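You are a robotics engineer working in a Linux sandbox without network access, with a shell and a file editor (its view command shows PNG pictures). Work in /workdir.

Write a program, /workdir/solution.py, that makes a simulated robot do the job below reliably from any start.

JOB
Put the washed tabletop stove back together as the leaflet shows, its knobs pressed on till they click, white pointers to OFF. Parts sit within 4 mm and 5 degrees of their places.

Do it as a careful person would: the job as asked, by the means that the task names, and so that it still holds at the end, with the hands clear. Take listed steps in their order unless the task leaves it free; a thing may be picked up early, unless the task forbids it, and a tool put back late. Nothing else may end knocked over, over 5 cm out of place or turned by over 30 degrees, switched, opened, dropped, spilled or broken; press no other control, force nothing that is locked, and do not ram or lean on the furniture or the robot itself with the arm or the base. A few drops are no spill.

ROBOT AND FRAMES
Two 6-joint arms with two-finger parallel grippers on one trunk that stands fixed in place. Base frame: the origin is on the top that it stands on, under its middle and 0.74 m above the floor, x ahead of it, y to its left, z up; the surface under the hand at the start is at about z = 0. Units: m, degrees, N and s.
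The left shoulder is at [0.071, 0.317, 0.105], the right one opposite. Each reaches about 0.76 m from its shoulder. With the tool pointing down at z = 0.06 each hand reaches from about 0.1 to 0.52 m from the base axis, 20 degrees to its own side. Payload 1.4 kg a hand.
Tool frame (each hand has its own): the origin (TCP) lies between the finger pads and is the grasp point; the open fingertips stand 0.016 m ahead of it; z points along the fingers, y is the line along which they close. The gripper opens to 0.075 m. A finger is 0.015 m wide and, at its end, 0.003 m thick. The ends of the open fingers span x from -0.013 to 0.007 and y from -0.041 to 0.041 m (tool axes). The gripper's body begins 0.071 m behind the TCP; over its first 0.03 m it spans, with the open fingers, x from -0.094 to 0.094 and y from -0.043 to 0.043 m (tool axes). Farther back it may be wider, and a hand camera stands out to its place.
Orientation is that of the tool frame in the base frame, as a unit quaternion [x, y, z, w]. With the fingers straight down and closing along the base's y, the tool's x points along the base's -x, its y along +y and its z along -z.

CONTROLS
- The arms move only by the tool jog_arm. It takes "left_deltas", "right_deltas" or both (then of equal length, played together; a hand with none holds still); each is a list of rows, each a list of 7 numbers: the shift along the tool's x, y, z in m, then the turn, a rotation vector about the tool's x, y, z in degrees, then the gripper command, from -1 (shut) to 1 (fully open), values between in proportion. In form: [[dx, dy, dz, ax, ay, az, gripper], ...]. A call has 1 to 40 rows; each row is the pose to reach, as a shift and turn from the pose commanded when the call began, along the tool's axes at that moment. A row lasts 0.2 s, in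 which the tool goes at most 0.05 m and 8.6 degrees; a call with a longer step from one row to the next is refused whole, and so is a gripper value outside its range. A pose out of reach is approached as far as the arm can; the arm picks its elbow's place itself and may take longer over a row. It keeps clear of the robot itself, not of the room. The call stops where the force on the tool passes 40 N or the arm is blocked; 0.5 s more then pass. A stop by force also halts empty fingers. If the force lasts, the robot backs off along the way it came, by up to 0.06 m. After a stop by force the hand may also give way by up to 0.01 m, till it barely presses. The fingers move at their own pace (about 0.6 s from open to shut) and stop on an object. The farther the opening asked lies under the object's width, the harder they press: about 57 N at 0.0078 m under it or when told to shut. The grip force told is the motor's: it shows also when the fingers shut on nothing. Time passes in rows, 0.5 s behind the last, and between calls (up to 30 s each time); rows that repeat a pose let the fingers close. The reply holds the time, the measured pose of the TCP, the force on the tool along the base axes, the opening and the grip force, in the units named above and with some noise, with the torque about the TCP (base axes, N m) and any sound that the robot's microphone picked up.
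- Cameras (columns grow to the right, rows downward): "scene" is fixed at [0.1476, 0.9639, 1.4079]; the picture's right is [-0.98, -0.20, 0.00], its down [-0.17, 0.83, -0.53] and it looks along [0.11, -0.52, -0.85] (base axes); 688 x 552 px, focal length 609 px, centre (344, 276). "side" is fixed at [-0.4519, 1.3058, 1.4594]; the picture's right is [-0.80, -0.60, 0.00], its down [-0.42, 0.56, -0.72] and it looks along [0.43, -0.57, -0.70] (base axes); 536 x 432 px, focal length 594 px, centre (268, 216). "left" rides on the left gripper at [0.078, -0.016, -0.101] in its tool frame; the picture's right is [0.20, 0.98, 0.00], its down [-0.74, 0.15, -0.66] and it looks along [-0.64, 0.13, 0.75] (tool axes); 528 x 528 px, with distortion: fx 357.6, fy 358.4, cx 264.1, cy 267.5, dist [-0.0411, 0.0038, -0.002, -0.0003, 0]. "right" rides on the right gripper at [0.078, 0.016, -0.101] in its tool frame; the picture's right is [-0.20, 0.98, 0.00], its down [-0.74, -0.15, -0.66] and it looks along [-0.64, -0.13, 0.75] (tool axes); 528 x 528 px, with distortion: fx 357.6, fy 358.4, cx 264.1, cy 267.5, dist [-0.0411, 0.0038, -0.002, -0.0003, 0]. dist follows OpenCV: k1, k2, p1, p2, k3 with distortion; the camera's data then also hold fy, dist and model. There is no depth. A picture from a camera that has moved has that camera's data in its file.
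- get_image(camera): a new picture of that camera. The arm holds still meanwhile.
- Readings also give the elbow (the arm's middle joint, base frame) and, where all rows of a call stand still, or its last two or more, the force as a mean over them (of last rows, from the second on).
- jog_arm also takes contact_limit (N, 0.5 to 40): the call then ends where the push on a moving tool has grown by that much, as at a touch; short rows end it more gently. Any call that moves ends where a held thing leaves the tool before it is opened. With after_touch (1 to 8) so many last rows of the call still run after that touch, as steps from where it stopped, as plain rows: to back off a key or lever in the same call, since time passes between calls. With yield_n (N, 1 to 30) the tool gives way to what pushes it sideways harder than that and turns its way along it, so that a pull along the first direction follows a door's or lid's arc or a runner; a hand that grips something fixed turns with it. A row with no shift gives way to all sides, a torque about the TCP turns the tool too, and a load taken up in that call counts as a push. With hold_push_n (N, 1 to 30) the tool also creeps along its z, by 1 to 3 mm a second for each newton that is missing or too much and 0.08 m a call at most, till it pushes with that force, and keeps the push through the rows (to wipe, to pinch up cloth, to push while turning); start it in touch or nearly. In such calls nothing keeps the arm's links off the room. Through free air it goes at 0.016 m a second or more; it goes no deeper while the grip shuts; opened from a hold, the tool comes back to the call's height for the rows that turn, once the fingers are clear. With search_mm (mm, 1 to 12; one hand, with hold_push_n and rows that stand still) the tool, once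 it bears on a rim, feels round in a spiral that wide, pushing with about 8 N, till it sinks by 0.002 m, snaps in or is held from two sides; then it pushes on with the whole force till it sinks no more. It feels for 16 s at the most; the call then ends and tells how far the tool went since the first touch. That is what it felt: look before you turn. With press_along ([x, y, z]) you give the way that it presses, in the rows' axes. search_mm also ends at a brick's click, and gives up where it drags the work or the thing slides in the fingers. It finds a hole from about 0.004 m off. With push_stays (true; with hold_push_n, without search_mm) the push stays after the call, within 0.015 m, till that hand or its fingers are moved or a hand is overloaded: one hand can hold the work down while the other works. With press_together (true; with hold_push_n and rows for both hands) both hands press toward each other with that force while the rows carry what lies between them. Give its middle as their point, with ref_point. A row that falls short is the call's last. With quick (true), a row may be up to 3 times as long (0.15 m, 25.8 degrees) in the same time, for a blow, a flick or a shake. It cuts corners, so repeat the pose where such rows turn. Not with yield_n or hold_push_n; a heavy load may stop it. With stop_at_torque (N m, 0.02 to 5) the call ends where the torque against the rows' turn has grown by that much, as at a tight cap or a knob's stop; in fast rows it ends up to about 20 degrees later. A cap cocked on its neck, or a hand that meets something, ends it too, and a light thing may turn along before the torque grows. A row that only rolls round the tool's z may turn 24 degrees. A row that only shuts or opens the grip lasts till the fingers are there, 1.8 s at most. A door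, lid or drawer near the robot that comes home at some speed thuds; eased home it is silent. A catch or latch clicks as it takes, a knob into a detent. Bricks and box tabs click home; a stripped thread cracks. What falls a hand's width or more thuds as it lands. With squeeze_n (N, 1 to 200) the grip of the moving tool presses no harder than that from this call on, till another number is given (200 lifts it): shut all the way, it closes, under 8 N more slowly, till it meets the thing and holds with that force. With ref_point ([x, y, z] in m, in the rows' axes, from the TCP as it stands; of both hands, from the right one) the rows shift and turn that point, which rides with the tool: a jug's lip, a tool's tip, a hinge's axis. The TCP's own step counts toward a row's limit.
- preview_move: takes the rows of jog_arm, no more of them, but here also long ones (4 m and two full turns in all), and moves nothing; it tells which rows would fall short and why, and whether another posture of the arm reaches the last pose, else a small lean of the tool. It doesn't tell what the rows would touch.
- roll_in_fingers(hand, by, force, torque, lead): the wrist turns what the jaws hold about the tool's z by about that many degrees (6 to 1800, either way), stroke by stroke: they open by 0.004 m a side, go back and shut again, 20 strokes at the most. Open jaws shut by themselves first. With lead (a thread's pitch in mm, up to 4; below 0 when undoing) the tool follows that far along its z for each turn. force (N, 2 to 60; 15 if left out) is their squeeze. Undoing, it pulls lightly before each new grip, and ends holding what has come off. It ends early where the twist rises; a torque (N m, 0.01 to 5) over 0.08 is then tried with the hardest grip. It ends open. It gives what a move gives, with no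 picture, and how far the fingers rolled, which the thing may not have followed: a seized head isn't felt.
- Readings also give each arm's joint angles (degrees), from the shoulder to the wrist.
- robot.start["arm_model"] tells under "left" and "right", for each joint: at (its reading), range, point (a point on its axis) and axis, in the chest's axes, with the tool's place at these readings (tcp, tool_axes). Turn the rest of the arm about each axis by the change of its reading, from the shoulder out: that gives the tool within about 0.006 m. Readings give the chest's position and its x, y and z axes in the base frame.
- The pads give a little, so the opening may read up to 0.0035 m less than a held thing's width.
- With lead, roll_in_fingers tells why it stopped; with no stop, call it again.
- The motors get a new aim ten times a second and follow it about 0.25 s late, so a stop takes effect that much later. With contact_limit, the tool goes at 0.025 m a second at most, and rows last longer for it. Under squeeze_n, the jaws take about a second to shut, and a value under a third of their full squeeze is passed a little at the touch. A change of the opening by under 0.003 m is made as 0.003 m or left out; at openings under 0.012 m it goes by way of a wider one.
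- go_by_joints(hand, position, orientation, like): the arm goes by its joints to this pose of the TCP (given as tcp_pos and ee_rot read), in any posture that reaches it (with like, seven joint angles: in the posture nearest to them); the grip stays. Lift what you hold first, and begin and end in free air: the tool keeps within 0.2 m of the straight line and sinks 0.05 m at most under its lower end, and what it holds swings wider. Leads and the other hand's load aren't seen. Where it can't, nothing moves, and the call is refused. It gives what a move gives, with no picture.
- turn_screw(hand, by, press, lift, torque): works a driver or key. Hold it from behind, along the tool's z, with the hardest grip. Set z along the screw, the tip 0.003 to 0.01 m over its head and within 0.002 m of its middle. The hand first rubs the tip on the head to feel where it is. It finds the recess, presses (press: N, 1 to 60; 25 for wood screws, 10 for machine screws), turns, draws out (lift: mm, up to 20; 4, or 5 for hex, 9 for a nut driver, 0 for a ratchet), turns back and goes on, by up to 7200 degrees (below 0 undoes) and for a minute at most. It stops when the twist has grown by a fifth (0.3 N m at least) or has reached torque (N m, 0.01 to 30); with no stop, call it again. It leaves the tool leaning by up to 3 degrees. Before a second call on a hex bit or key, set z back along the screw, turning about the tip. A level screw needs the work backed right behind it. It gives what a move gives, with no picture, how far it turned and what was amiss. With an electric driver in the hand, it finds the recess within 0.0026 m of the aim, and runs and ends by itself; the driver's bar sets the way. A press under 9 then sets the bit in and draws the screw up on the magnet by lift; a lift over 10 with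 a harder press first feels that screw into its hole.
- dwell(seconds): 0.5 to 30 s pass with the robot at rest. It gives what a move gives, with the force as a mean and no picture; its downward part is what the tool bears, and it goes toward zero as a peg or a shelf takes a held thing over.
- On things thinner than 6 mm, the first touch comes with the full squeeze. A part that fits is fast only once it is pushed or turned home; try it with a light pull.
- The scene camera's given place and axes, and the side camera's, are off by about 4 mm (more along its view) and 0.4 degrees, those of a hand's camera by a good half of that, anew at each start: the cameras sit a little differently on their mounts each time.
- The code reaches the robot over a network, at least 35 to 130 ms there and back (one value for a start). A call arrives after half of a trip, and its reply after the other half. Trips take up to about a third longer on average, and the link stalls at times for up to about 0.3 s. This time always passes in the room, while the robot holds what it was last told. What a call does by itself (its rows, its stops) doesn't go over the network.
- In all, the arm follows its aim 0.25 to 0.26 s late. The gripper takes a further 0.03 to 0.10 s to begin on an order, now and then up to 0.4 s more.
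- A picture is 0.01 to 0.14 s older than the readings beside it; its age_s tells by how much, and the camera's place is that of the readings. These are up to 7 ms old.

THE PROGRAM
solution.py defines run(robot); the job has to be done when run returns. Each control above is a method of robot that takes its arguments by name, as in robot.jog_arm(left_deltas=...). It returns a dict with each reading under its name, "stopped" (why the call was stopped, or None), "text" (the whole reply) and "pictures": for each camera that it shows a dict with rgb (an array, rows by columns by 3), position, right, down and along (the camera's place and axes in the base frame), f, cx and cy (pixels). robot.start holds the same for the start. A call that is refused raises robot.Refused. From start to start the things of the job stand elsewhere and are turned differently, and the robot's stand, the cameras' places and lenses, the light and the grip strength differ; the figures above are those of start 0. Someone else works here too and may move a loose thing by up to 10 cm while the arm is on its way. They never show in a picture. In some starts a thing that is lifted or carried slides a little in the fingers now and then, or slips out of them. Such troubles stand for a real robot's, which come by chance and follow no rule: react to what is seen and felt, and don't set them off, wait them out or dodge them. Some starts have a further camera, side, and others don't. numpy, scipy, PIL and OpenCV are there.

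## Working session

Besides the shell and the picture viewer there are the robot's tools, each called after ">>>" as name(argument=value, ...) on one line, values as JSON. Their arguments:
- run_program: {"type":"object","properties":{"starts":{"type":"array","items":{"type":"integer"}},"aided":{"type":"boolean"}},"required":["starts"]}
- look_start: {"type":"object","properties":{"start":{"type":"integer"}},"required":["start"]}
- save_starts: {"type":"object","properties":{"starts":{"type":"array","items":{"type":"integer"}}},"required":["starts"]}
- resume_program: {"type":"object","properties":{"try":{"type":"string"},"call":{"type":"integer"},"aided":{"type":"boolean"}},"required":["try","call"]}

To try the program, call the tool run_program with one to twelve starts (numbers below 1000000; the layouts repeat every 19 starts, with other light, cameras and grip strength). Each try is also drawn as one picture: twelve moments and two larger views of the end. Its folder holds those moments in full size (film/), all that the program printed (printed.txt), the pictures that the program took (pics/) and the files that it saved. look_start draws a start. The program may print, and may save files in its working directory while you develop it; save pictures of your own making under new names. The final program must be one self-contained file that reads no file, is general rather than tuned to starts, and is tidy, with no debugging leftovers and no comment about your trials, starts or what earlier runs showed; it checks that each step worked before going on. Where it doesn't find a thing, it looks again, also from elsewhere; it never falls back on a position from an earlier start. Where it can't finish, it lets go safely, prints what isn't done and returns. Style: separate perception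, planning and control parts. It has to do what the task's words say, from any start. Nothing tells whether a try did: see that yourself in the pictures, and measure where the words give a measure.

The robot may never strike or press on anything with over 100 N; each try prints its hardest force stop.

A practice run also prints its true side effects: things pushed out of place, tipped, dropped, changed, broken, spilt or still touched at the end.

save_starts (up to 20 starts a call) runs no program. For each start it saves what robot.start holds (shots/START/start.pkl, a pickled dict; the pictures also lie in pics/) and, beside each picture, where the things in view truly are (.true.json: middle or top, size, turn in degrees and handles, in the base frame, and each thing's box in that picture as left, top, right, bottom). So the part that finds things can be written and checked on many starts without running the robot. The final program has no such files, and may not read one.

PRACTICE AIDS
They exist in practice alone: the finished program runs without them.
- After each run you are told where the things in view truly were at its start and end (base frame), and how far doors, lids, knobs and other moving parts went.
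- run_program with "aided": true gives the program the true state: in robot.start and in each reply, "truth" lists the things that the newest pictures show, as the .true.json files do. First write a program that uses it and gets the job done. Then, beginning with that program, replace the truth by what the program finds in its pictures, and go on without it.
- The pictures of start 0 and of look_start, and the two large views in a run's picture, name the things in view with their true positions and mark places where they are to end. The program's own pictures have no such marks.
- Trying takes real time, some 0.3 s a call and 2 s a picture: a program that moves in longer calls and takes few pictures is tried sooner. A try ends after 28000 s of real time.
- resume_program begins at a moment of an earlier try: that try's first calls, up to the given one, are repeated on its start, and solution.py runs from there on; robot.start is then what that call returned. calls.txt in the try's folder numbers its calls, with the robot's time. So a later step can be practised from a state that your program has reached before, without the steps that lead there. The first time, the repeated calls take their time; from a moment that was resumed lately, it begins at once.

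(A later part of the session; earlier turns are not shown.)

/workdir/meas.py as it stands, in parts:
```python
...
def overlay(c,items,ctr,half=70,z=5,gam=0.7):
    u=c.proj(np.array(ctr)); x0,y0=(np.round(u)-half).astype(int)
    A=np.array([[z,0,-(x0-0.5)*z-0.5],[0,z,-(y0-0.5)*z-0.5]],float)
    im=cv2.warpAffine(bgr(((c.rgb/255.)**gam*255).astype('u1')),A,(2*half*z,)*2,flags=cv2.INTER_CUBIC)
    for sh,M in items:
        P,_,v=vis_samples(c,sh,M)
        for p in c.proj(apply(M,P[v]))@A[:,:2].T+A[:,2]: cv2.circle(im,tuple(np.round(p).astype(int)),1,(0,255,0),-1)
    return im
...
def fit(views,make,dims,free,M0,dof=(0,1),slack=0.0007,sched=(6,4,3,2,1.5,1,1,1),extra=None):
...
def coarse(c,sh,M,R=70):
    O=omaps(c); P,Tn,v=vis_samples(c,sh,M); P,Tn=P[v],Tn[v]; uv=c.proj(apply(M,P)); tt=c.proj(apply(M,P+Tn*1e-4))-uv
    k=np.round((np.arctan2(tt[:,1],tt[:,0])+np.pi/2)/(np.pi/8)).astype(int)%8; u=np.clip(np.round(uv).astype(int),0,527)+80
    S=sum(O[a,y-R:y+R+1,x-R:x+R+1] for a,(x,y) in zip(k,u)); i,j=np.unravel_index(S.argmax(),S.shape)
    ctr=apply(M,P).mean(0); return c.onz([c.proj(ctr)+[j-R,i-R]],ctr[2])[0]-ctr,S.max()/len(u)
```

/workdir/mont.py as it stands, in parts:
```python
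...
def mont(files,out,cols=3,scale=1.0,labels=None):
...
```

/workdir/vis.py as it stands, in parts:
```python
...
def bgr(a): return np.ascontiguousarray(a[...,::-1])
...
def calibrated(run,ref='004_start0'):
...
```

```bash
cd /workdir; cat cal1.py cal3.py cal4.py meas.py m0.py m1.py mont.py; cat solution.py
```

```text
from vis import *
import sys
np.set_printoptions(precision=2,suppress=True,linewidth=160)
def se3(v): return T(Rot.from_rotvec(v[3:]).as_matrix(),v[:3])
G=dict(xf=-0.1035,xb=0.1035,yh=0.2235,hi=0.032,lo=-0.032,xo=-0.052,yo=0.,pitch=0.15,xh=-0.08,xl=-0.08,xm=0.02,zm=0.03,zt=0.)
RM=[0.0108,0.0068,0.0155]
def words(G):
    W=[]
    for k in (-1,0,1):
        y=k*G['pitch']; W+=[('hi',[G['xh'],y+G['hi'],G['zt']]),('lo',[G['xl'],y+G['lo'],G['zt']]),('off',[G['xo'],y+G['yo'],G['zt']]),(k,[G['xm'],y,G['zm']])]
    return W
def ell(cx,a,b): t=np.linspace(0,2*np.pi,25); return np.c_[cx+a*np.cos(t),b*np.sin(t)]
STR={'hi':[[(-5.6,-5),(-5.6,5)],[(1,-5),(1,5)],[(-5.6,0),(1,0)],[(5.6,-5),(5.6,5)]],
 'lo':[[(-7.5,-5),(-7.5,4.1),(-1.5,4.1)],ell(3.8,3.8,4.2)],
 'off':[ell(-7.5,3.4,3.7),[(-1,4.5),(-1,-3.6),(4.3,-3.6)],[(-1,0.2),(4,0.2)],[(6.6,4.5),(6.6,-3.6),(12,-3.6)],[(6.6,0.2),(11.7,0.2)]]}
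def tmpl(k,res):
    n=8; u=res*1000/n
    if k in STR:
        w,h=int((15 if k=='off' else 12)/res/1000),int(7/res/1000); im=np.zeros(((2*h+1)*n,(2*w+1)*n),'u1'); o=np.array(im.shape[::-1])/2-0.5
        for s in STR[k]: cv2.polylines(im,[np.round((np.array(s)/u+o)*16).astype('i4')],False,255,int(round(1.7/u)),cv2.LINE_8,4)
    else:
        r=RM[k+1]; w=int((r+0.0025)/res); im=np.zeros(((2*w+1)*n,)*2,'u1'); o=im.shape[0]/2-0.5
        cv2.circle(im,(int(o*16),)*2,int(r*1000/u*16),255,-1,cv2.LINE_8,4)
    im=cv2.resize(im.astype('f4'),None,fx=1/n,fy=1/n,interpolation=cv2.INTER_AREA); return cv2.GaussianBlur(-im,(0,0),0.0005/res)
def match(c,Tc,k,w,rg,res):
    t=tmpl(k,res); m=int(np.ceil(rg/res)); h,wd=t.shape[0]//2+m,t.shape[1]//2+m
    ys,xs=np.meshgrid(-np.arange(-wd,wd+1)*res+w[1],-np.arange(-h,h+1)*res+w[0])
    uv=c.proj(np.stack([xs,ys,0*xs+w[2]],-1),Tc).astype('f4')
    p=cv2.remap(c.g,uv[...,0],uv[...,1],cv2.INTER_LINEAR,borderValue=150); p+=np.random.default_rng(0).normal(0,2,p.shape).astype('f4')*(rg>0.01)
    return cv2.matchTemplate(p,t,cv2.TM_CCOEFF_NORMED),m
def peak(s,m,res):
    i,j=np.unravel_index(s.argmax(),s.shape)
    if min(i,j)==0 or max(i,j)==2*m: return 0,np.zeros(3)
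    f=lambda a,b,d:0.5*(a-d)/(a-2*b+d-1e-9)
    return s[i,j],-np.array([i+f(*s[i-1:i+2,j])-m,j+f(*s[i,j-1:j+2])-m,0])*res
def plate(G,n=40):
    t=np.linspace(0.03,0.97,n); P=[];N=[]
    for i,(a,b,nn) in enumerate([((G['xf'],-G['yh']),(G['xf'],G['yh']),(-1,0)),((G['xb'],-.16),(G['xb'],.16),(1,0)),((G['xf'],G['yh']),(G['xb'],G['yh']),(0,1)),((G['xf'],-G['yh']),(G['xb'],-G['yh']),(0,-1))]):
        P.append(np.c_[np.outer(1-t,a)+np.outer(t,b),0*t]); N.append(np.tile([*nn,0.],(n,1)))
    return np.vstack(P),np.vstack(N)
def edges(c,Tc,G,Rg):
    P,N=plate(G); tg=np.cross(N,[0,0,1.]); uv=c.proj(P,Tc); t2=c.proj(P+tg*1e-3,Tc)-uv; n2=np.c_[t2[:,1],-t2[:,0]]; n2/=np.linalg.norm(n2,axis=1)[:,None]+1e-9
    n2*=np.sign(((c.proj(P+N*1e-3,Tc)-uv)*n2).sum(1))[:,None]
    s=np.arange(-Rg-4,Rg+4.01,0.5); U=(uv[:,None]+n2[:,None]*s[None,:,None]).astype('f4')
    pr=cv2.remap(c.rgb.astype('f4'),U[...,0],U[...,1],cv2.INTER_LINEAR); r=pr[...,0]
    g=r[:,6:-10]-r[:,10:-6]; ins=pr[:,2:-14]+3; out=pr[:,10:-6]+3
    green=np.log(out[...,1]/out[...,0])-np.log(ins[...,1]/ins[...,0]); wh=np.log(ins.max(2)/ins.min(2))<0.35
    sc=g*np.clip(0.5+green*4,0,1)*wh; k=sc.argmax(1); i=np.arange(len(k)); kk=np.clip(k,2,g.shape[1]-3)
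    kk=kk-1+g[i[:,None],kk[:,None]+[-1,0,1]].argmax(1)
    a,b,d=g[i,kk-1],g[i,kk],g[i,kk+1]; off=s[8:-8][kk]+0.5*np.clip(0.5*(a-d)/(a-2*b+d-1e-6),-1,1)
    z=((P-Tc[:3,3])@Tc[:3,2])
    good=(sc[i,k]>20)&(uv>6).all(1)&(uv<522).all(1)&(z>0.03)
    return i[good],(uv+n2*off[:,None])[good],n2[good]
def resid(c,Tc,G,ob):
    W=np.array([w[1] for w in words(G)]); P,_=plate(G); wi,wu,ei,eu,en=ob
    return np.r_[((c.proj(W[wi],Tc)-wu)*np.where(wi%4==3,1,2)[:,None]).ravel() if len(wi) else [],((c.proj(P[ei],Tc)-eu)*en).sum(1)]
def gn(f,v,sc,prior,n=4):
    for _ in range(n):
        r=f(v); J=np.array([(f(v+e*1e-6)-r)/1e-6 for e in np.eye(len(v))]).T; w=1/(1+(r/sc)**2)/(sc*sc)
        v=v-np.linalg.solve(J.T@(J*w[:,None])+np.diag(prior),J.T@(w*r)+prior*v)
    return v
def track(c,S,G,T0=None):
    c.g=c.rgb.astype('f4').mean(2); W=words(G); v=np.zeros(6)
    if T0 is None:
        T0=np.linalg.inv(S)@c.T; acc=0
        for k,w in W:
            s,m=match(c,T0,k,w,0.06,0.001); acc=acc+cv2.GaussianBlur(cv2.dilate(np.clip(s-0.5,0,1),np.ones((11,11))),(0,0),3)
        i,j=np.unravel_index(acc.argmax(),acc.shape); v[:3]=T0[:3,:3].T@np.array([i-m,j-m,0])*0.001
        plan=((14,0.02,8),(14,0.015,4),(8,0.008,2),(4,0.004,1),(2,0.002,0.7))
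    else: plan=((4,0.004,1),(2,0.002,0.7))
    for Rg,rg,sc in plan:
        Tc=T0@se3(v); wi=[];wu=[]; res=0.001 if rg>0.005 else 0.0005
        for i,(k,w) in enumerate(W):
            q,d=peak(*match(c,Tc,k,w,rg,res),res)
            if q>(0.6 if rg>0.005 else 0.7): wi.append(i); wu.append(c.proj(w+d,Tc))
        ob=(np.array(wi,int),np.array(wu).reshape(-1,2),*edges(c,Tc,G,Rg))
        v=gn(lambda v:resid(c,T0@se3(v),G,ob),v,sc,np.array([1/0.02**2]*3+[1/0.07**2]*3))
    c.ob=ob; c.Tc=T0@se3(v); del c.g; return c.Tc
if __name__=='__main__':
    runs={'004_start0':(0.32,0.1,0),'004_start19':(0.32,0.1,0),'004_start11':(0.323,0.098,2)}
    C=[]
    for r,(x,y,a) in runs.items():
        for c in pics(r):
            if c.h!='scene': c.S=T(rz(a*D),[x,y,0.05]); c.run=r; C.append(c)
    for it in range(5):
        U=[c for c in C if track(c,c.S,G,c.Tc if it in(1,3,4) else None) is not None and len(c.ob[0])>=4 and len(c.ob[2])>25]
        keys=['xb','xf','yh','hi','yo','xo','xl','xm','zm']; n=len(keys)
        H=np.zeros((n,n)); g=np.zeros(n); rms=[]
        for c in U:
            def f(v):
                G2=dict(G); 
                for k,d in zip(keys,v[6:]): G2[k]+=d
                return resid(c,c.Tc@se3(v[:6]),G2,c.ob)
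            r=f(np.zeros(6+n)); J=np.array([(f(e*1e-6)-r)/1e-6 for e in np.eye(6+n)]).T; w=1/(1+(r/1.)**2)
            A=J.T@(J*w[:,None])+np.diag([1e3]*3+[40]*3+[0]*n); b=J.T@(w*r); Ai=np.linalg.inv(A[:6,:6])
            H+=A[6:,6:]-A[6:,:6]@Ai@A[:6,6:]; g+=b[6:]-A[6:,:6]@Ai@b[:6]; rms.append(np.median(abs(r))); c.H=A[:6,:6]
        keys2=keys; H+=np.eye(n)*1e4
        d=-np.linalg.solve(H,g)
        for k,x in zip(keys,d): G[k]+=x
        print(len(U),np.median(rms),{k:round(float(v)*1000,2) for k,v in G.items()})
    pickle.dump((G,[dict(run=c.run,h=c.h,S=c.S,T=c.T,Tc=c.Tc,H=c.H,last=c.last,n=(len(c.ob[0]),len(c.ob[2])),i=C.index(c)%44) for c in U]),open('cal1.pkl','wb'))
    for c in U[:36]:
        E=c.S@c.Tc; print(c.h,len(c.ob[0]),len(c.ob[2]),(E[:3,3]-c.T[:3,3])*1000,Rot.from_matrix(E[:3,:3]@c.T[:3,:3].T).as_rotvec()/D,np.sqrt(np.diag(np.linalg.inv(c.H)))[:3]*300)
from vis import *
import kin,sys
from exp import CAM,SIDE
from scipy.optimize import least_squares
np.set_printoptions(precision=2,suppress=True,linewidth=180)
def se3(v): return T(Rot.from_rotvec(v[3:]).as_matrix(),v[:3])
def lg(M): return np.r_[M[:3,3],Rot.from_matrix(M[:3,:3]).as_rotvec()]
G,U=pickle.load(open('cal1.pkl','rb'))
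def grav(s,q):
    M,P,A=fk(s,q,True)
    com=[(1.3,(P[1]+P[2])/2,1),(1.0,(P[2]+P[3])/2,2),(0.4,P[4],3),(0.7,P[4]+M[:3,:3]@[0.01,0,0.06],5)]
    return np.array([sum(A[j]@np.cross(c-P[j],[0,0,-9.81*m]) for m,c,l in com if l>=j) for j in range(6)])
def jac(s,q):
    M,P,A=fk(s,q,True); return P,A
for u in U:
    s=SIDE[u['h']]; u['s']=s; d=u['last']; h=u['h']
    u['q']=q_of(s,d[h+'_joint angles']); u['g']=grav(s,u['q']); u['e']=ik(s,d['cmd'][h])-u['q']
    u['q2']=ik(s,u['T']@np.linalg.inv(CAM[h]))
groups=sorted({(u['run'],u['h']) for u in U})
def model(v,u,flags):
    k=groups.index((u['run'],u['h'])); g=v[:24]; p=v[24+18*k:42+18*k]
    dq=p[:6]+flags[0]*g[6:12]*u['g']+flags[1]*g[12:18]*np.tanh(u['e']/(0.2*D))+flags[2]*g[18:24]*np.tanh(u['g']/0.05)+flags[3]*p[12:18]*u['g']
    M0=fk(u['s'],u['q']); M=fk(u['s'],u['q']+dq)@np.linalg.inv(M0)@u['T']@se3(p[6:12])
    S=u['S']@T(rz(g[4]),g[1:4]); Tc=u['Tc'].copy(); Tc[:3,3]*=0.9667+g[0]
    return lg(np.linalg.inv(S@Tc)@M)
for u in U:
    C=np.linalg.inv(u['H'])*0.25**2+np.diag([0.0004**2]*3+[(0.08*D)**2]*3); u['W']=np.linalg.cholesky(np.linalg.inv(C)).T
n=24+18*len(groups)
sig=np.r_[0.05,0.01,0.003,0.01,0.01,1,[0.05]*6,[0.05]*12,np.tile([0.05]*6+[0.002]*3+[0.005]*3+[0.01]*6,len(groups))]
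for flags in ((0,0,0,0),(1,0,0,0),(1,1,0,0),(1,1,1,0),(1,1,1,1)):
    v=np.zeros(n)
    for it in range(3):
        Js=[];rs=[]
        for u in U:
            k=groups.index((u['run'],u['h'])); r=model(v,u,flags); J=np.zeros((6,n))
            for i in [*range(24),*range(24+18*k,42+18*k)]:
                w=v.copy(); w[i]+=1e-6; J[:,i]=(model(w,u,flags)-r)/1e-6
            rw=u['W']@r; w=1/np.sqrt(1+rw@rw/30); Js.append(u['W']@J*w); rs.append(rw*w)
        J=np.vstack(Js+[np.diag(1/sig)]); r=np.r_[np.concatenate(rs),v/sig]; v-=np.linalg.lstsq(J,r,rcond=None)[0]
    R=np.array([model(v,u,flags) for u in U])*[1e3,1e3,1e3,57.3,57.3,57.3]
    print(flags,'cost',(r@r).round(),'mad',1.48*np.median(abs(R),0),'scale',round(0.9667+v[0],4),'stove',v[1:4]*1000,v[4]/D)
    print('  flex',v[6:12]/D,'bl',v[12:18]/D,'gs',v[18:24]/D)
    if flags[2]:
      for k,gp in enumerate(groups):
        p=v[24+18*k:42+18*k]; print('  ',gp,p[:6]/D,p[6:9]*1000,p[9:12]/D,p[12:]/D)
print(np.array([u['g'] for u in U]).mean(0),np.array([u['g'] for u in U]).std(0))
import sys; sys.argv=['x']
src=open('cal3.py').read().replace("for flags in ((0,0,0,0),(1,0,0,0),(1,1,0,0),(1,1,1,0),(1,1,1,1)):","for flags in ((1,0,0,0),):")
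exec(src)
pickle.dump((v,groups),open('cal4.pkl','wb'))
from vis import *
sys_src=open('/workdir/src/a_base.py').read(); B={}; exec(sys_src,B)
Shape=B['Shape']; unit=B['unit']; norm=B['norm']; apply=B['apply']; inv=B['inv']
np.set_printoptions(precision=2,suppress=True,linewidth=180)
def vis_samples(c,sh,M,step=0.0015):
    E=inv(M)@c.T; eye=E[:3,3]; P,Tn=sh.edges(eye,step); ray=P-eye; d=norm(ray)
    side=unit(np.cross(ray,Tn))*0.0004
    ta,tb=sh.hit(eye,ray+side),sh.hit(eye,ray-side)
    vis=(np.maximum(ta,tb)>1-0.0012/d)&(sh.hit(eye,ray)>1-0.0015/d)
    return P,Tn,vis
def overlay(c,items,ctr,half=70,z=5,gam=0.7):
    u=c.proj(np.array(ctr)); x0,y0=(np.round(u)-half).astype(int)
    A=np.array([[z,0,-(x0-0.5)*z-0.5],[0,z,-(y0-0.5)*z-0.5]],float)
    im=cv2.warpAffine(bgr(((c.rgb/255.)**gam*255).astype('u1')),A,(2*half*z,)*2,flags=cv2.INTER_CUBIC)
    for sh,M in items:
        P,_,v=vis_samples(c,sh,M)
        for p in c.proj(apply(M,P[v]))@A[:,:2].T+A[:,2]: cv2.circle(im,tuple(np.round(p).astype(int)),1,(0,255,0),-1)
    return im
def find(c,uv,n,R,sig):
    s=np.arange(-R-1,R+1.01,0.5); U=(uv[:,None]+n[:,None]*s[None,:,None]).astype('f4')
    pr=cv2.remap(c.rgb.astype('f4'),U[...,0],U[...,1],cv2.INTER_CUBIC)
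    g=pr[:,2:]-pr[:,:-2]; m=g.mean(2); e=np.sqrt(m*m+4*((g-m[...,None])**2).mean(2)); s=s[1:-1]
    pk=(e[:,1:-1]>=e[:,2:])&(e[:,1:-1]>e[:,:-2]); sc=e[:,1:-1]*pk*np.exp(-s[1:-1]**2/2/sig**2); k=sc.argmax(1)+1; i=np.arange(len(k))
    a,b,d=e[i,k-1],e[i,k],e[i,k+1]
    return s[k]+0.25*(a-d)/(a-2*b+d-1e-6),np.clip((b*pk[i,k-1]-2)/8,0,1)
def fit(views,make,dims,free,M0,dof=(0,1),slack=0.0007,sched=(6,4,3,2,1.5,1,1,1),extra=None):
    dims=dict(dims); n=len(free)+len(dof); x=np.zeros(n+3*len(views)); T0=[c.T.copy() for c in views]
    def state(x):
        d=dict(dims)
        for k,v in zip(free,x): d[k]+=v*1000
        v=np.zeros(6); v[list(dof)]=x[len(free):n]
        return d,M0@se3(v),[T(None,x[n+3*i:n+3*i+3])@t for i,t in enumerate(T0)]
    for sig in sched:
        d,M,Ts=state(x); sh=make(**d); obs=[]
        for c,t in zip(views,Ts):
            c.T=t; P,Tn,v=vis_samples(c,sh,M); uv=c.proj(apply(M,P)); tt=unit(c.proj(apply(M,P+Tn*1e-4))-uv); nn=np.c_[tt[:,1],-tt[:,0]]
            v&=(uv>4).all(1)&(uv<524).all(1); off,w=find(c,uv[v],nn[v],2*sig+1,sig)
            obs.append(((inv(M)@t)[:3,3],v,uv[v]+nn[v]*off[:,None],nn[v],w))
        def f(x):
            d,M,Ts=state(x); s2=make(**d)
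            return np.concatenate([((c.proj(apply(M,s2.edges(e,0.0015,sh)[0][v]),t)-u)*nn).sum(1) for c,t,(e,v,u,nn,w) in zip(views,Ts,obs)])
        w0=np.concatenate([o[4] for o in obs]); r=f(x); J=np.array([(f(x+e*1e-6)-r)/1e-6 for e in np.eye(len(x))]).T
        pri=np.r_[[1/0.003**2]*len(free),[1/0.02**2 if k<3 else 10 for k in dof],[1/slack**2]*(3*len(views))]; dx=np.zeros(len(x))
        for _ in range(4):
            w=w0/(1+((r+J@dx)/(0.5*sig))**2)/(sig*sig*4); dx=-np.linalg.solve(J.T@(J*w[:,None])+np.diag(pri),J.T@(w*r)+pri*x)
        x+=dx
    d,M,Ts=state(x)
    for c,t in zip(views,Ts): c.T=t
    print({k:round(float(v),2) for k,v in d.items()},M[:3,3]*1000,round(B['yaw_of'](M)/D,1),'slack',x[n:]*1000,'med',np.median(abs(r[w0>0.5])).round(2))
    return d,M
def omaps(c):
    f=c.rgb.astype('f4'); m=f.mean(2,keepdims=True); f=np.concatenate([m,(f-m)*1.2],2); f=cv2.GaussianBlur(f,(0,0),1.2)
    gx,gy=cv2.Sobel(f,-1,1,0)/8,cv2.Sobel(f,-1,0,1)/8; a,b,d=(gx*gx).sum(2),(gx*gy).sum(2),(gy*gy).sum(2); out=[]
    for k in range(8):
        cs,sn=np.cos(k*np.pi/8),np.sin(k*np.pi/8); e=np.sqrt(np.maximum(a*cs*cs+2*b*cs*sn+d*sn*sn,0)); o=np.sqrt(np.maximum(a+d-e*e,0))
        out.append(np.pad(np.tanh(np.maximum(e-o,0)/6),80))
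    return np.array(out,'f4')
def coarse(c,sh,M,R=70):
    O=omaps(c); P,Tn,v=vis_samples(c,sh,M); P,Tn=P[v],Tn[v]; uv=c.proj(apply(M,P)); tt=c.proj(apply(M,P+Tn*1e-4))-uv
    k=np.round((np.arctan2(tt[:,1],tt[:,0])+np.pi/2)/(np.pi/8)).astype(int)%8; u=np.clip(np.round(uv).astype(int),0,527)+80
    S=sum(O[a,y-R:y+R+1,x-R:x+R+1] for a,(x,y) in zip(k,u)); i,j=np.unravel_index(S.argmax(),S.shape)
    ctr=apply(M,P).mean(0); return c.onz([c.proj(ctr)+[j-R,i-R]],ctr[2])[0]-ctr,S.max()/len(u)
from meas import *
P=calibrated('007_start0'); Q=calibrated('005_start0')
ring=lambda ri,ro,z0,h:Shape([(ri,ro,z0,h)])
knob=lambda r,hs,l,w,h,z0:Shape([(0,r,z0,hs)],[(0,-l,l,-w,w,hs,h)])
cover=lambda r,z0,z1,rs:Shape([(0,r,z0,z1),(0,rs,0,z0)])
bowl=lambda rh,ri,ro,zf,h,z0:Shape([(rh,ri,0,zf),(ri,ro,z0,h)])
sup=lambda ri,ro,hr,pi,po,w,ai,za,h,z0:Shape([(ri,ro,z0,hr)],[(a,*b) for a in (45,135,225,315) for b in ((pi,po,-w,w,hr,za),(ai,po,-w,w,za,h))])
J=[(P[4:7],ring,dict(ri=14,ro=24,z0=0,h=17),T(None,[0.488,0.378,0.01]),(0,1)),
(P[0:4],knob,dict(r=16,hs=7,l=15,w=5.5,h=26,z0=0),T(rz(214*D),[0.22,0.461,0.01]),(0,1,5)),
(P[38:41],cover,dict(r=20.5,z0=5,z1=13,rs=8),T(None,[0.316,-0.391,0.01]),(0,1)),
(Q[6:8],cover,dict(r=30,z0=5,z1=13,rs=17),T(None,[0.341,-0.281,0.01]),(0,1)),
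(P[41:43]+Q[4:6],bowl,dict(rh=22,ri=50,ro=52,zf=2,h=14,z0=0),T(None,[0.439,-0.482,0.01]),(0,1)),
(Q[1:4],sup,dict(ri=53.5,ro=60.5,hr=9,pi=53.5,po=60.5,w=3,ai=28,za=37,h=45,z0=0),T(rz(1*D),[0.346,0.45,0.01]),(0,1,5))]
if __name__=='__main__':
  for V,mk,d,M,dof in J:
    print(M[:3,3],[ (str((coarse(c,mk(**d),M)[0][:2]*1000).round(1)),round(float(coarse(c,mk(**d),M)[1]),2),round(float(np.degrees(np.arccos(-unit(M[:3,3]-c.T[:3,3])[2]))))) for c in V])
from meas import *
P=calibrated('007_start0'); Q=calibrated('005_start0'); ims=[]
ring=lambda ri,ro,z0,h:Shape([(ri,ro,z0,h)])
V=P[4:7]; d,M=fit(V,ring,dict(ri=14,ro=24,z0=0,h=17),['ri','ro','z0','h'],T(None,[0.488,0.378,0.01])); ims+=[overlay(c,[(ring(**d),M)],M[:3,3]+[0,0,.008],65,3) for c in V[:2]]
knob=lambda r,hs,l,w,h,z0:Shape([(0,r,z0,hs)],[(0,-l,l,-w,w,hs,h)])
V=P[0:4]; d,M=fit(V,knob,dict(r=16,hs=9,l=15,w=5,h=26,z0=0),['r','hs','l','w','h','z0'],T(rz(214*D),[0.22,0.461,0.01]),(0,1,5)); ims+=[overlay(c,[(knob(**d),M)],M[:3,3]+[0,0,.012],65,3) for c in V[:3]]
cover=lambda r,z0,z1,rs:Shape([(0,r,z0,z1),(0,rs,0,z0)])
V=P[38:41]; d,M=fit(V,cover,dict(r=20.5,z0=6,z1=13,rs=8),['r','z0','z1','rs'],T(None,[0.316,-0.391,0.01])); ims+=[overlay(c,[(cover(**d),M)],M[:3,3]+[0,0,.008],65,3) for c in V]
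bowl=lambda rh,ri,ro,zf,h,z0:Shape([(rh,ri,0,zf),(ri,ro,z0,h)])
V=P[41:43]+Q[4:6]; d,M=fit(V,bowl,dict(rh=22,ri=50,ro=52,zf=2,h=14,z0=0),['rh','ri','ro','zf','h','z0'],T(None,[0.439,-0.482,0.01])); ims+=[overlay(c,[(bowl(**d),M)],M[:3,3]+[0,0,.008],130,3) for c in (V[1],V[2])]
sup=lambda ri,ro,hr,pi,po,w,ai,za,h,z0:Shape([(ri,ro,z0,hr)],[(a,*b) for a in (45,135,225,315) for b in ((pi,po,-w,w,hr,za),(ai,po,-w,w,za,h))])
V=Q[1:4]; d,M=fit(V,sup,dict(ri=53.5,ro=60.5,hr=9,pi=53.5,po=60.5,w=3,ai=28,za=37,h=45,z0=0),['ri','ro','hr','pi','po','w','ai','za','h','z0'],T(rz(1*D),[0.346,0.45,0.01]),(0,1,5)); ims+=[overlay(c,[(sup(**d),M)],M[:3,3]+[0,0,.018],130,3) for c in V[1:3]]
mont(ims[:8],'v/a.png',4); mont(ims[8:],'v/b.png',2)
cv2.imwrite('v/a.png',np.vstack([cv2.imread('v/a.png'),cv2.imread('v/b.png')]))
import sys,cv2,numpy as np
def mont(files,out,cols=3,scale=1.0,labels=None):
    ims=[cv2.imread(f) if isinstance(f,str) else f for f in files]
    ims=[cv2.resize(i,None,fx=scale,fy=scale,interpolation=cv2.INTER_CUBIC if scale>1 else cv2.INTER_AREA) for i in ims]
    h=max(i.shape[0] for i in ims);w=max(i.shape[1] for i in ims)
    rows=(len(ims)+cols-1)//cols
    M=np.zeros((rows*h,cols*w,3),np.uint8)
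    for k,i in enumerate(ims):
        r,c=divmod(k,cols); M[r*h:r*h+i.shape[0],c*w:c*w+i.shape[1]]=i
        l=labels[k] if labels else (files[k].split('/')[-1][:-4] if isinstance(files[k],str) else str(k))
        cv2.putText(M,l,(c*w+4,r*h+14),0,0.45,(0,255,255),1)
    cv2.imwrite(out,M)
if __name__=='__main__':
    mont(sys.argv[4:],sys.argv[1],int(sys.argv[2]),float(sys.argv[3]))
import sys,time,os; sys.path.insert(0,'/workdir')
from exp import *
def run(robot):
    x=X(robot)
    for h in SIDE:
        M=x.pose(h); x.line(h,T(Rdown(0,25),M[:3,3]+[0,0,0.1]))
    h='left'
    for yaw,p in ((40,-20),(20,10),(100,0),(120,30)): look(x,h,[0.22,0.461,0.02],0.165,yaw,p,zmin=0.055,tag='knob')
    for yaw,p in ((10,15),(10,35),(50,15)): look(x,h,[0.488,0.378,0.02],0.165,yaw,p,zmin=0.06,tag='ring')
    x.jmove(h,ik(1,T(Rdown(0,20),[0.3,0.35,0.2])))
    for yaw,p in ((0,0),(-70,-10),(70,-10),(0,-15),(-90,25),(90,25)): look(x,h,[0.40,0.28,0.07],0.155,yaw,p,zmin=0.10,tag='clip')
    for yaw,p in ((-30,-20),(-80,-10),(-20,10),(-120,10)): look(x,h,[0.228,0.1,0.06],0.15,yaw,p,zmin=0.082,tag='stem')
    x.jmove(h,ik(1,T(Rdown(0,20),[0.3,0.2,0.2])))
    for yaw,p in ((0,0),(0,25),(-90,25),(-60,-10)): look(x,h,[0.33,0.245,0.07],0.16,yaw,p,zmin=0.1,tag='post')
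    x.jmove(h,ik(1,T(Rdown(0,20),[0.3,0.2,0.2])))
    x.jmove('right',ik(-1,T(Rdown(80,45),[0.32,-0.12,0.24])))
    for yaw,g in ((0,1),(-90,1),(-90,0),(-90,-1),(-135,-1),(0,-1),(30,1)):
        x.jmove('left',ik(1,T(Rdown(yaw,0),[0.30,0.02,0.105])),grip=g,hold=3); x.pic('right',tag='grip'); x.pic('left',tag='own')
    x.jmove(h,ik(1,T(Rdown(0,20),[0.3,0.3,0.2])))
    h='right'
    x.jmove(h,ik(-1,T(Rdown(0,20),[0.3,-0.3,0.2])))
    for tg,yaw,p in ((0.2,0,0),(0.2,70,10),(0.27,70,0),(0.27,-70,0),(0.27,20,-5)): look(x,h,[tg,-0.195,0.05],0.19,yaw,p,zmin=0.11,tag='guard')
    for yaw,p in ((-40,45),(-40,0),(-20,55)): look(x,h,[0.316,-0.391,0.02],0.17,yaw,p,zmin=0.05,tag='cover')
    for yaw,p in ((-30,50),(-50,35)): look(x,h,[0.439,-0.482,0.02],0.2,yaw,p,zmin=0.05,tag='bowl')
    x.save()
```

View /workdir/start0/pics/000_scene.png

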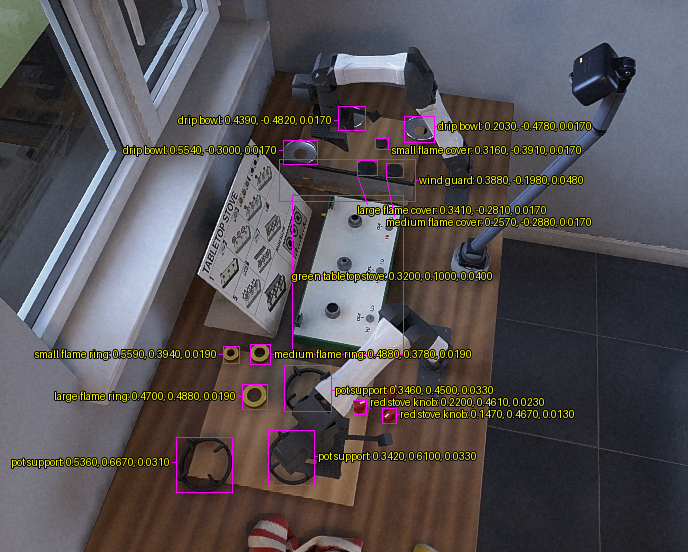

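```bash
cd /workdir; export OMP_NUM_THREADS=1; cat > t.py <<'E'
from vis import *
P=calibrated('007_start0'); Q=calibrated('005_start0')
mont([bgr(c.rgb) for c in (P[1],P[4],P[7],P[12],P[15],P[33],P[38],Q[2],Q[4])],'v/a.png',3,0.85)
E
python3 t.py; cat shots/0/pics/000_scene.true.json | head -c 3000
```

```text
{"time_s": 0.0, "things": [{"name": "green tabletop stove", "centre": [0.32, 0.1, 0.04], "size": [0.46, 0.224, 0.08], "yaw": -90.0, "tilt": 0, "foot_top_z": [0.0, 0.08], "box": [292, 195, 403, 354]}, {"name": "drip bowl", "centre": [0.554, -0.3, 0.017], "size": [0.104, 0.104, 0.014], "yaw": -91.0, "tilt": 0, "foot_top_z": [0.01, 0.024], "box": [283, 140, 317, 164]}, {"name": "large flame ring", "centre": [0.47, 0.488, 0.019], "size": [0.058, 0.055, 0.017], "yaw": -89.0, "tilt": 0, "foot_top_z": [0.01, 0.027], "box": [242, 384, 267, 409]}, {"name": "large flame cover", "centre": [0.341, -0.281, 0.017], "size": [0.06, 0.06, 0.014], "yaw": -92.0, "tilt": 0, "foot_top_z": [0.01, 0.025], "box": [357, 160, 377, 175]}, {"name": "pot support", "centre": [0.342, 0.61, 0.033], "size": [0.121, 0.121, 0.045], "yaw": -89.0, "tilt": 0, "foot_top_z": [0.01, 0.055], "box": [268, 430, 314, 485]}, {"name": "drip bowl", "centre": [0.439, -0.482, 0.017], "size": [0.104, 0.104, 0.014], "yaw": 80.0, "tilt": 0, "foot_top_z": [0.01, 0.024], "box": [338, 106, 365, 130]}, {"name": "small flame ring", "centre": [0.559, 0.394, 0.019], "size": [0.039, 0.037, 0.017], "yaw": 81.0, "tilt": 0, "foot_top_z": [0.01, 0.027], "box": [223, 346, 239, 363]}, {"name": "small flame cover", "centre": [0.316, -0.391, 0.017], "size": [0.041, 0.041, 0.014], "yaw": 162.0, "tilt": 0, "foot_top_z": [0.01, 0.025], "box": [375, 138, 388, 149]}, {"name": "pot support", "centre": [0.346, 0.45, 0.033], "size": [0.121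, 0.121, 0.045], "yaw": -89.0, "tilt": 0, "foot_top_z": [0.01, 0.055], "box": [284, 365, 331, 411]}, {"name": "drip bowl", "centre": [0.203, -0.478, 0.017], "size": [0.104, 0.104, 0.014], "yaw": 87.0, "tilt": 0, "foot_top_z": [0.01, 0.024], "box": [404, 116, 434, 142]}, {"name": "medium flame ring", "centre": [0.488, 0.378, 0.019], "size": [0.048, 0.046, 0.017], "yaw": 156.0, "tilt": 0, "foot_top_z": [0.01, 0.027], "box": [250, 344, 270, 364]}, {"name": "medium flame cover", "centre": [0.257, -0.288, 0.017], "size": [0.05, 0.05, 0.014], "yaw": 9.0, "tilt": 0, "foot_top_z": [0.01, 0.025], "box": [386, 163, 403, 177]}, {"name": "pot support", "centre": [0.536, 0.667, 0.031], "size": [0.121, 0.121, 0.045], "yaw": -87.0, "tilt": 8, "foot_top_z": [-0.004, 0.066], "box": [176, 437, 232, 492]}, {"name": "wind guard", "centre": [0.388, -0.198, 0.048], "size": [0.4, 0.008, 0.075], "yaw": -2.0, "tilt": 2, "foot_top_z": [0.01, 0.085], "box": [279, 159, 415, 201]}, {"name": "red stove knob", "centre": [0.22, 0.461, 0.023], "size": [0.032, 0.032, 0.026], "yaw": 124.0, "tilt": 0, "foot_top_z": [0.01, 0.036], "box": [353, 400, 366, 414]}, {"name": "red stove knob", "centre": [0.147, 0.467, 0.013], "size": [0.032, 0.032, 0.026], "yaw": -36.0, "tilt": 0, "foot_top_z": [0.0, 0.026], "box": [382, 408, 396, 423]}]}
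```

View /workdir/v/a.png

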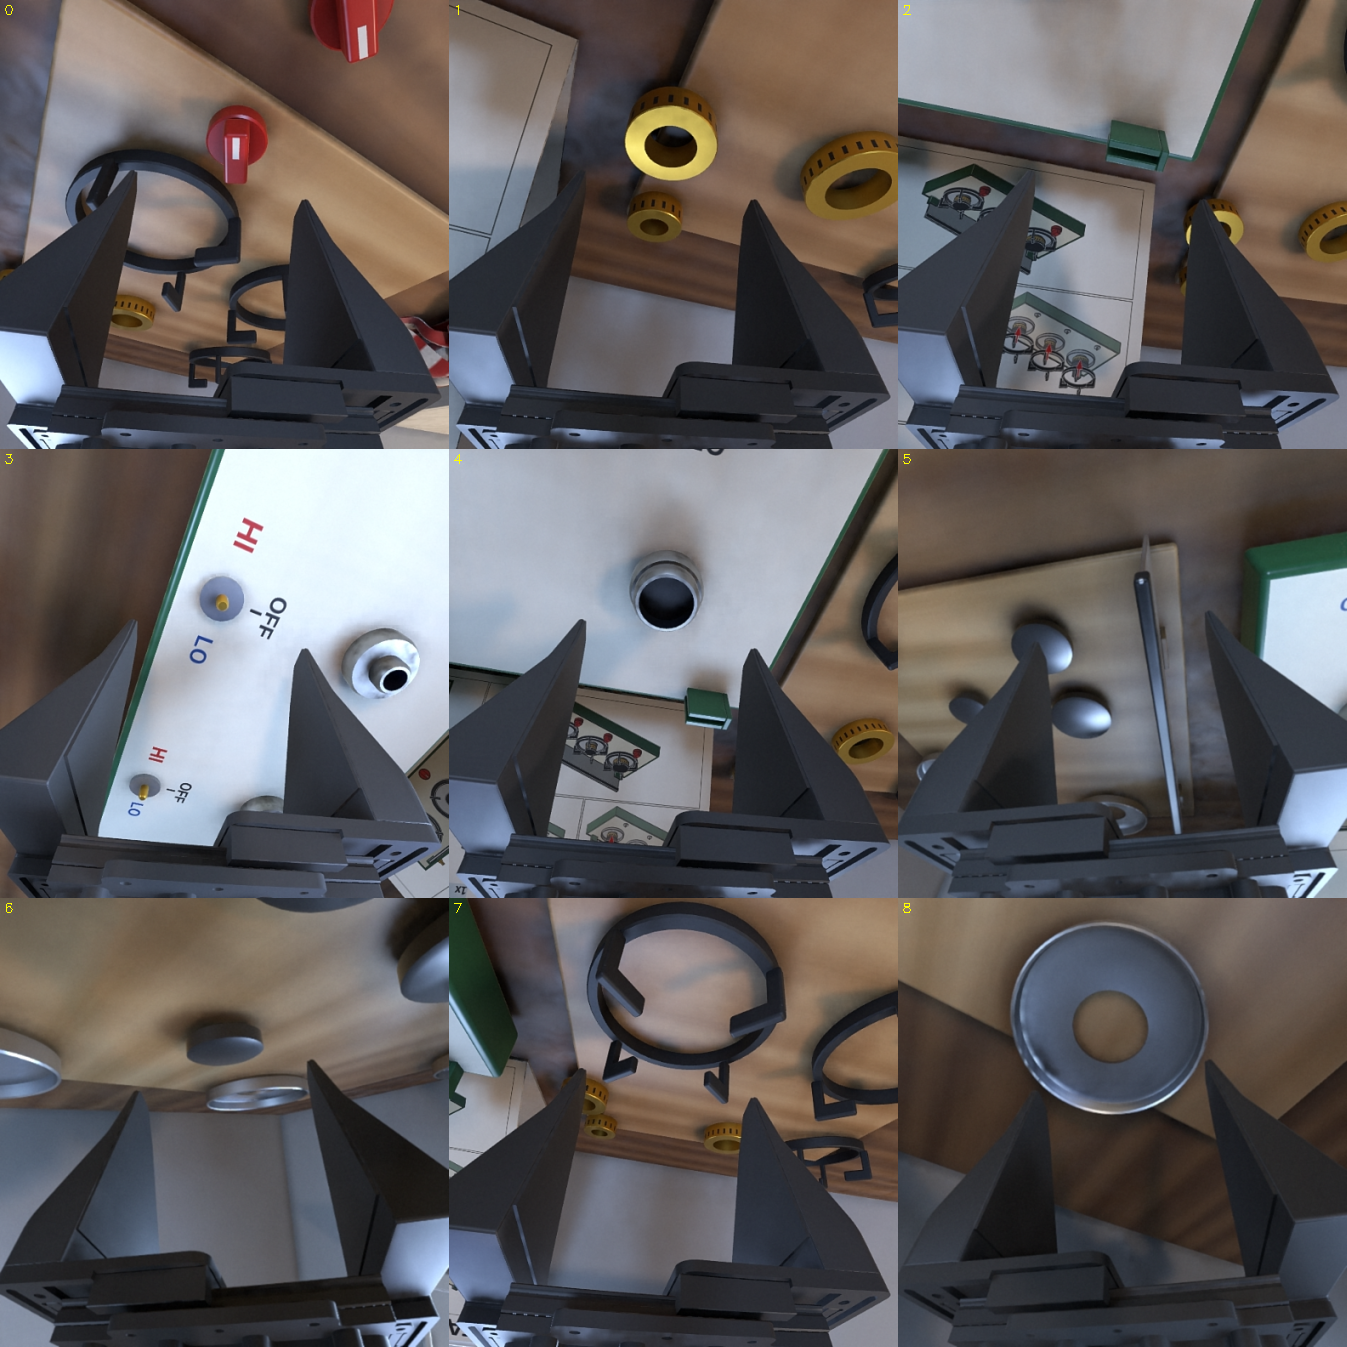

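```bash
cd /workdir; export OMP_NUM_THREADS=1; cat > m2.py <<'E'
from m0 import *
import copy
out=[]; ims=[]
FREE=[['ri','z0'],['hs','l','w','z0'],['z0','z1','rs'],['z0','z1','rs'],['rh','ri','zf','z0'],['ri','hr','pi','po','w','ai','za','z0']]
for (V,mk,d,M,dof),free in zip(J,FREE):
    T0=[c.T.copy() for c in V]
    for c in V:
        off=coarse(c,mk(**d),M)[0]; c.T=T(None,-off)@c.T
    d2,M2=fit(V,mk,d,free,M,dof=tuple(k for k in dof if k==5),slack=0.004,sched=(4,3,2,1.5,1,1,1))
    for c,t in zip(V,T0):
        print('   ',c.h,((c.T[:3,3]-t[:3,3])*1000).round(1),'tcp cal-read',((c.tool[c.h][:3,3]-c.last[c.h+'_tcp_pos'])*1000).round(1))
        ctr=M[:3,3]+[0,0,0.012]; out.append(dict(h=c.h,last=c.last,T=Cam(c.d['pics'][c.h]).T,p=ctr,pc=(inv(c.T)@np.r_[ctr,1])[:3]))
    big=mk in(bowl,sup)
    ims+=[overlay(c,[(mk(**d2),M2)],M2[:3,3]+[0,0,.012],130 if big else 65,2 if big else 4) for c in V[:2]]
pickle.dump(out,open('m2.pkl','wb'))
mont(ims,'v/a.png',4,0.75)
E
python3 m2.py
```

```text
{'ri': 13.69, 'ro': 24.0, 'z0': 0.13, 'h': 17.0} [488. 378.  10.] 0.0 slack [-3.6  -1.46  6.06 -4.66 -1.11  0.65 -1.98 -3.6   5.21] med 0.36
    left [10.5  4.1  6.1] tcp cal-read [-10.1  -5.9  -7.7]
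    left [19.8  6.6  0.7] tcp cal-read [-11.   -5.3 -10. ]
    left [10.5  3.1  5.2] tcp cal-read [-9.7 -5.2 -7.1]
{'r': 16.0, 'hs': 9.46, 'l': 14.84, 'w': 5.33, 'h': 26.0, 'z0': 0.61} [220. 461.  10.] -147.1 slack [-0.59 -0.21  3.68 -0.03  1.02 -1.41 -0.31  0.    0.72  0.42 -0.45 -0.51] med 0.29
    left [9.9 0.1 3.7] tcp cal-read [-3.8 -6.7 -0.3]
    left [10.5  1.1 -1.4] tcp cal-read [-5.7 -8.6 -2.4]
    left [10.5 -0.6  0.7] tcp cal-read [-3.7 -8.6 -1.3]
    left [ 9.4 -0.4 -0.5] tcp cal-read [-6.9 -5.9 -2.6]
{'r': 20.5, 'z0': 6.03, 'z1': 13.25, 'rs': 7.67} [ 316. -391.   10.] 0.0 slack [ 2.47 -2.5  -1.16  0.08  0.15  0.87  2.86 -0.86 -0.16] med 0.35
    right [18.1  8.4 -1.2] tcp cal-read [-17.2  -4.8  -7.1]
    right [18.5  7.2  0.9] tcp cal-read [-16.2  -1.    1.2]
    right [15.2  7.2 -0.2] tcp cal-read [-15.8  -1.8 -13.5]
{'r': 30.0, 'z0': 5.2, 'z1': 12.46, 'rs': 17.0} [ 341. -281.   10.] 0.0 slack [-0.31 -1.13  0.67  3.85 -0.49 -0.08] med 0.21
    right [15.7  5.5  0.7] tcp cal-read [-14.5  -7.8   1.4]
    right [15.   6.4 -0.1] tcp cal-read [-16.3  -8.1  -4.5]
{'rh': 21.36, 'ri': 51.91, 'ro': 52.0, 'zf': 2.86, 'h': 14.0, 'z0': 2.84} [ 439. -482.   10.] 0.0 slack [ 1.93 -2.31  0.07 -0.68 -0.7   0.34  0.21  2.54  4.51 -0.35  1.45  2.46] med 0.61
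    right [19.9  9.7  0.1] tcp cal-read [-16.9  -0.5 -11.5]
    right [19.8  8.7  0.3] tcp cal-read [-18.9  -1.6  -7. ]
    right [19.7 10.4  4.5] tcp cal-read [-16.9   0.8  -4. ]
    right [19.3  8.4  2.5] tcp cal-read [-18.4   0.6  -6. ]
{'ri': 54.08, 'ro': 60.5, 'hr': 11.84, 'pi': 54.42, 'po': 63.01, 'w': 2.71, 'ai': 30.67, 'za': 35.27, 'h': 45.0, 'z0': 0.43} [346. 450.  10.] 0.4 slack [-2.88 -0.74  3.88 -0.92  0.33 -0.14 -1.33 -2.45  3.74] med 0.41
    left [9.4 2.  3.9] tcp cal-read [-7.1 -5.9 -3.1]
    left [16.7  1.5 -0.1] tcp cal-read [-8.2 -8.3 -5.4]
    left [10.1  1.3  3.7] tcp cal-read [-6.2 -6.9 -3.5]
```

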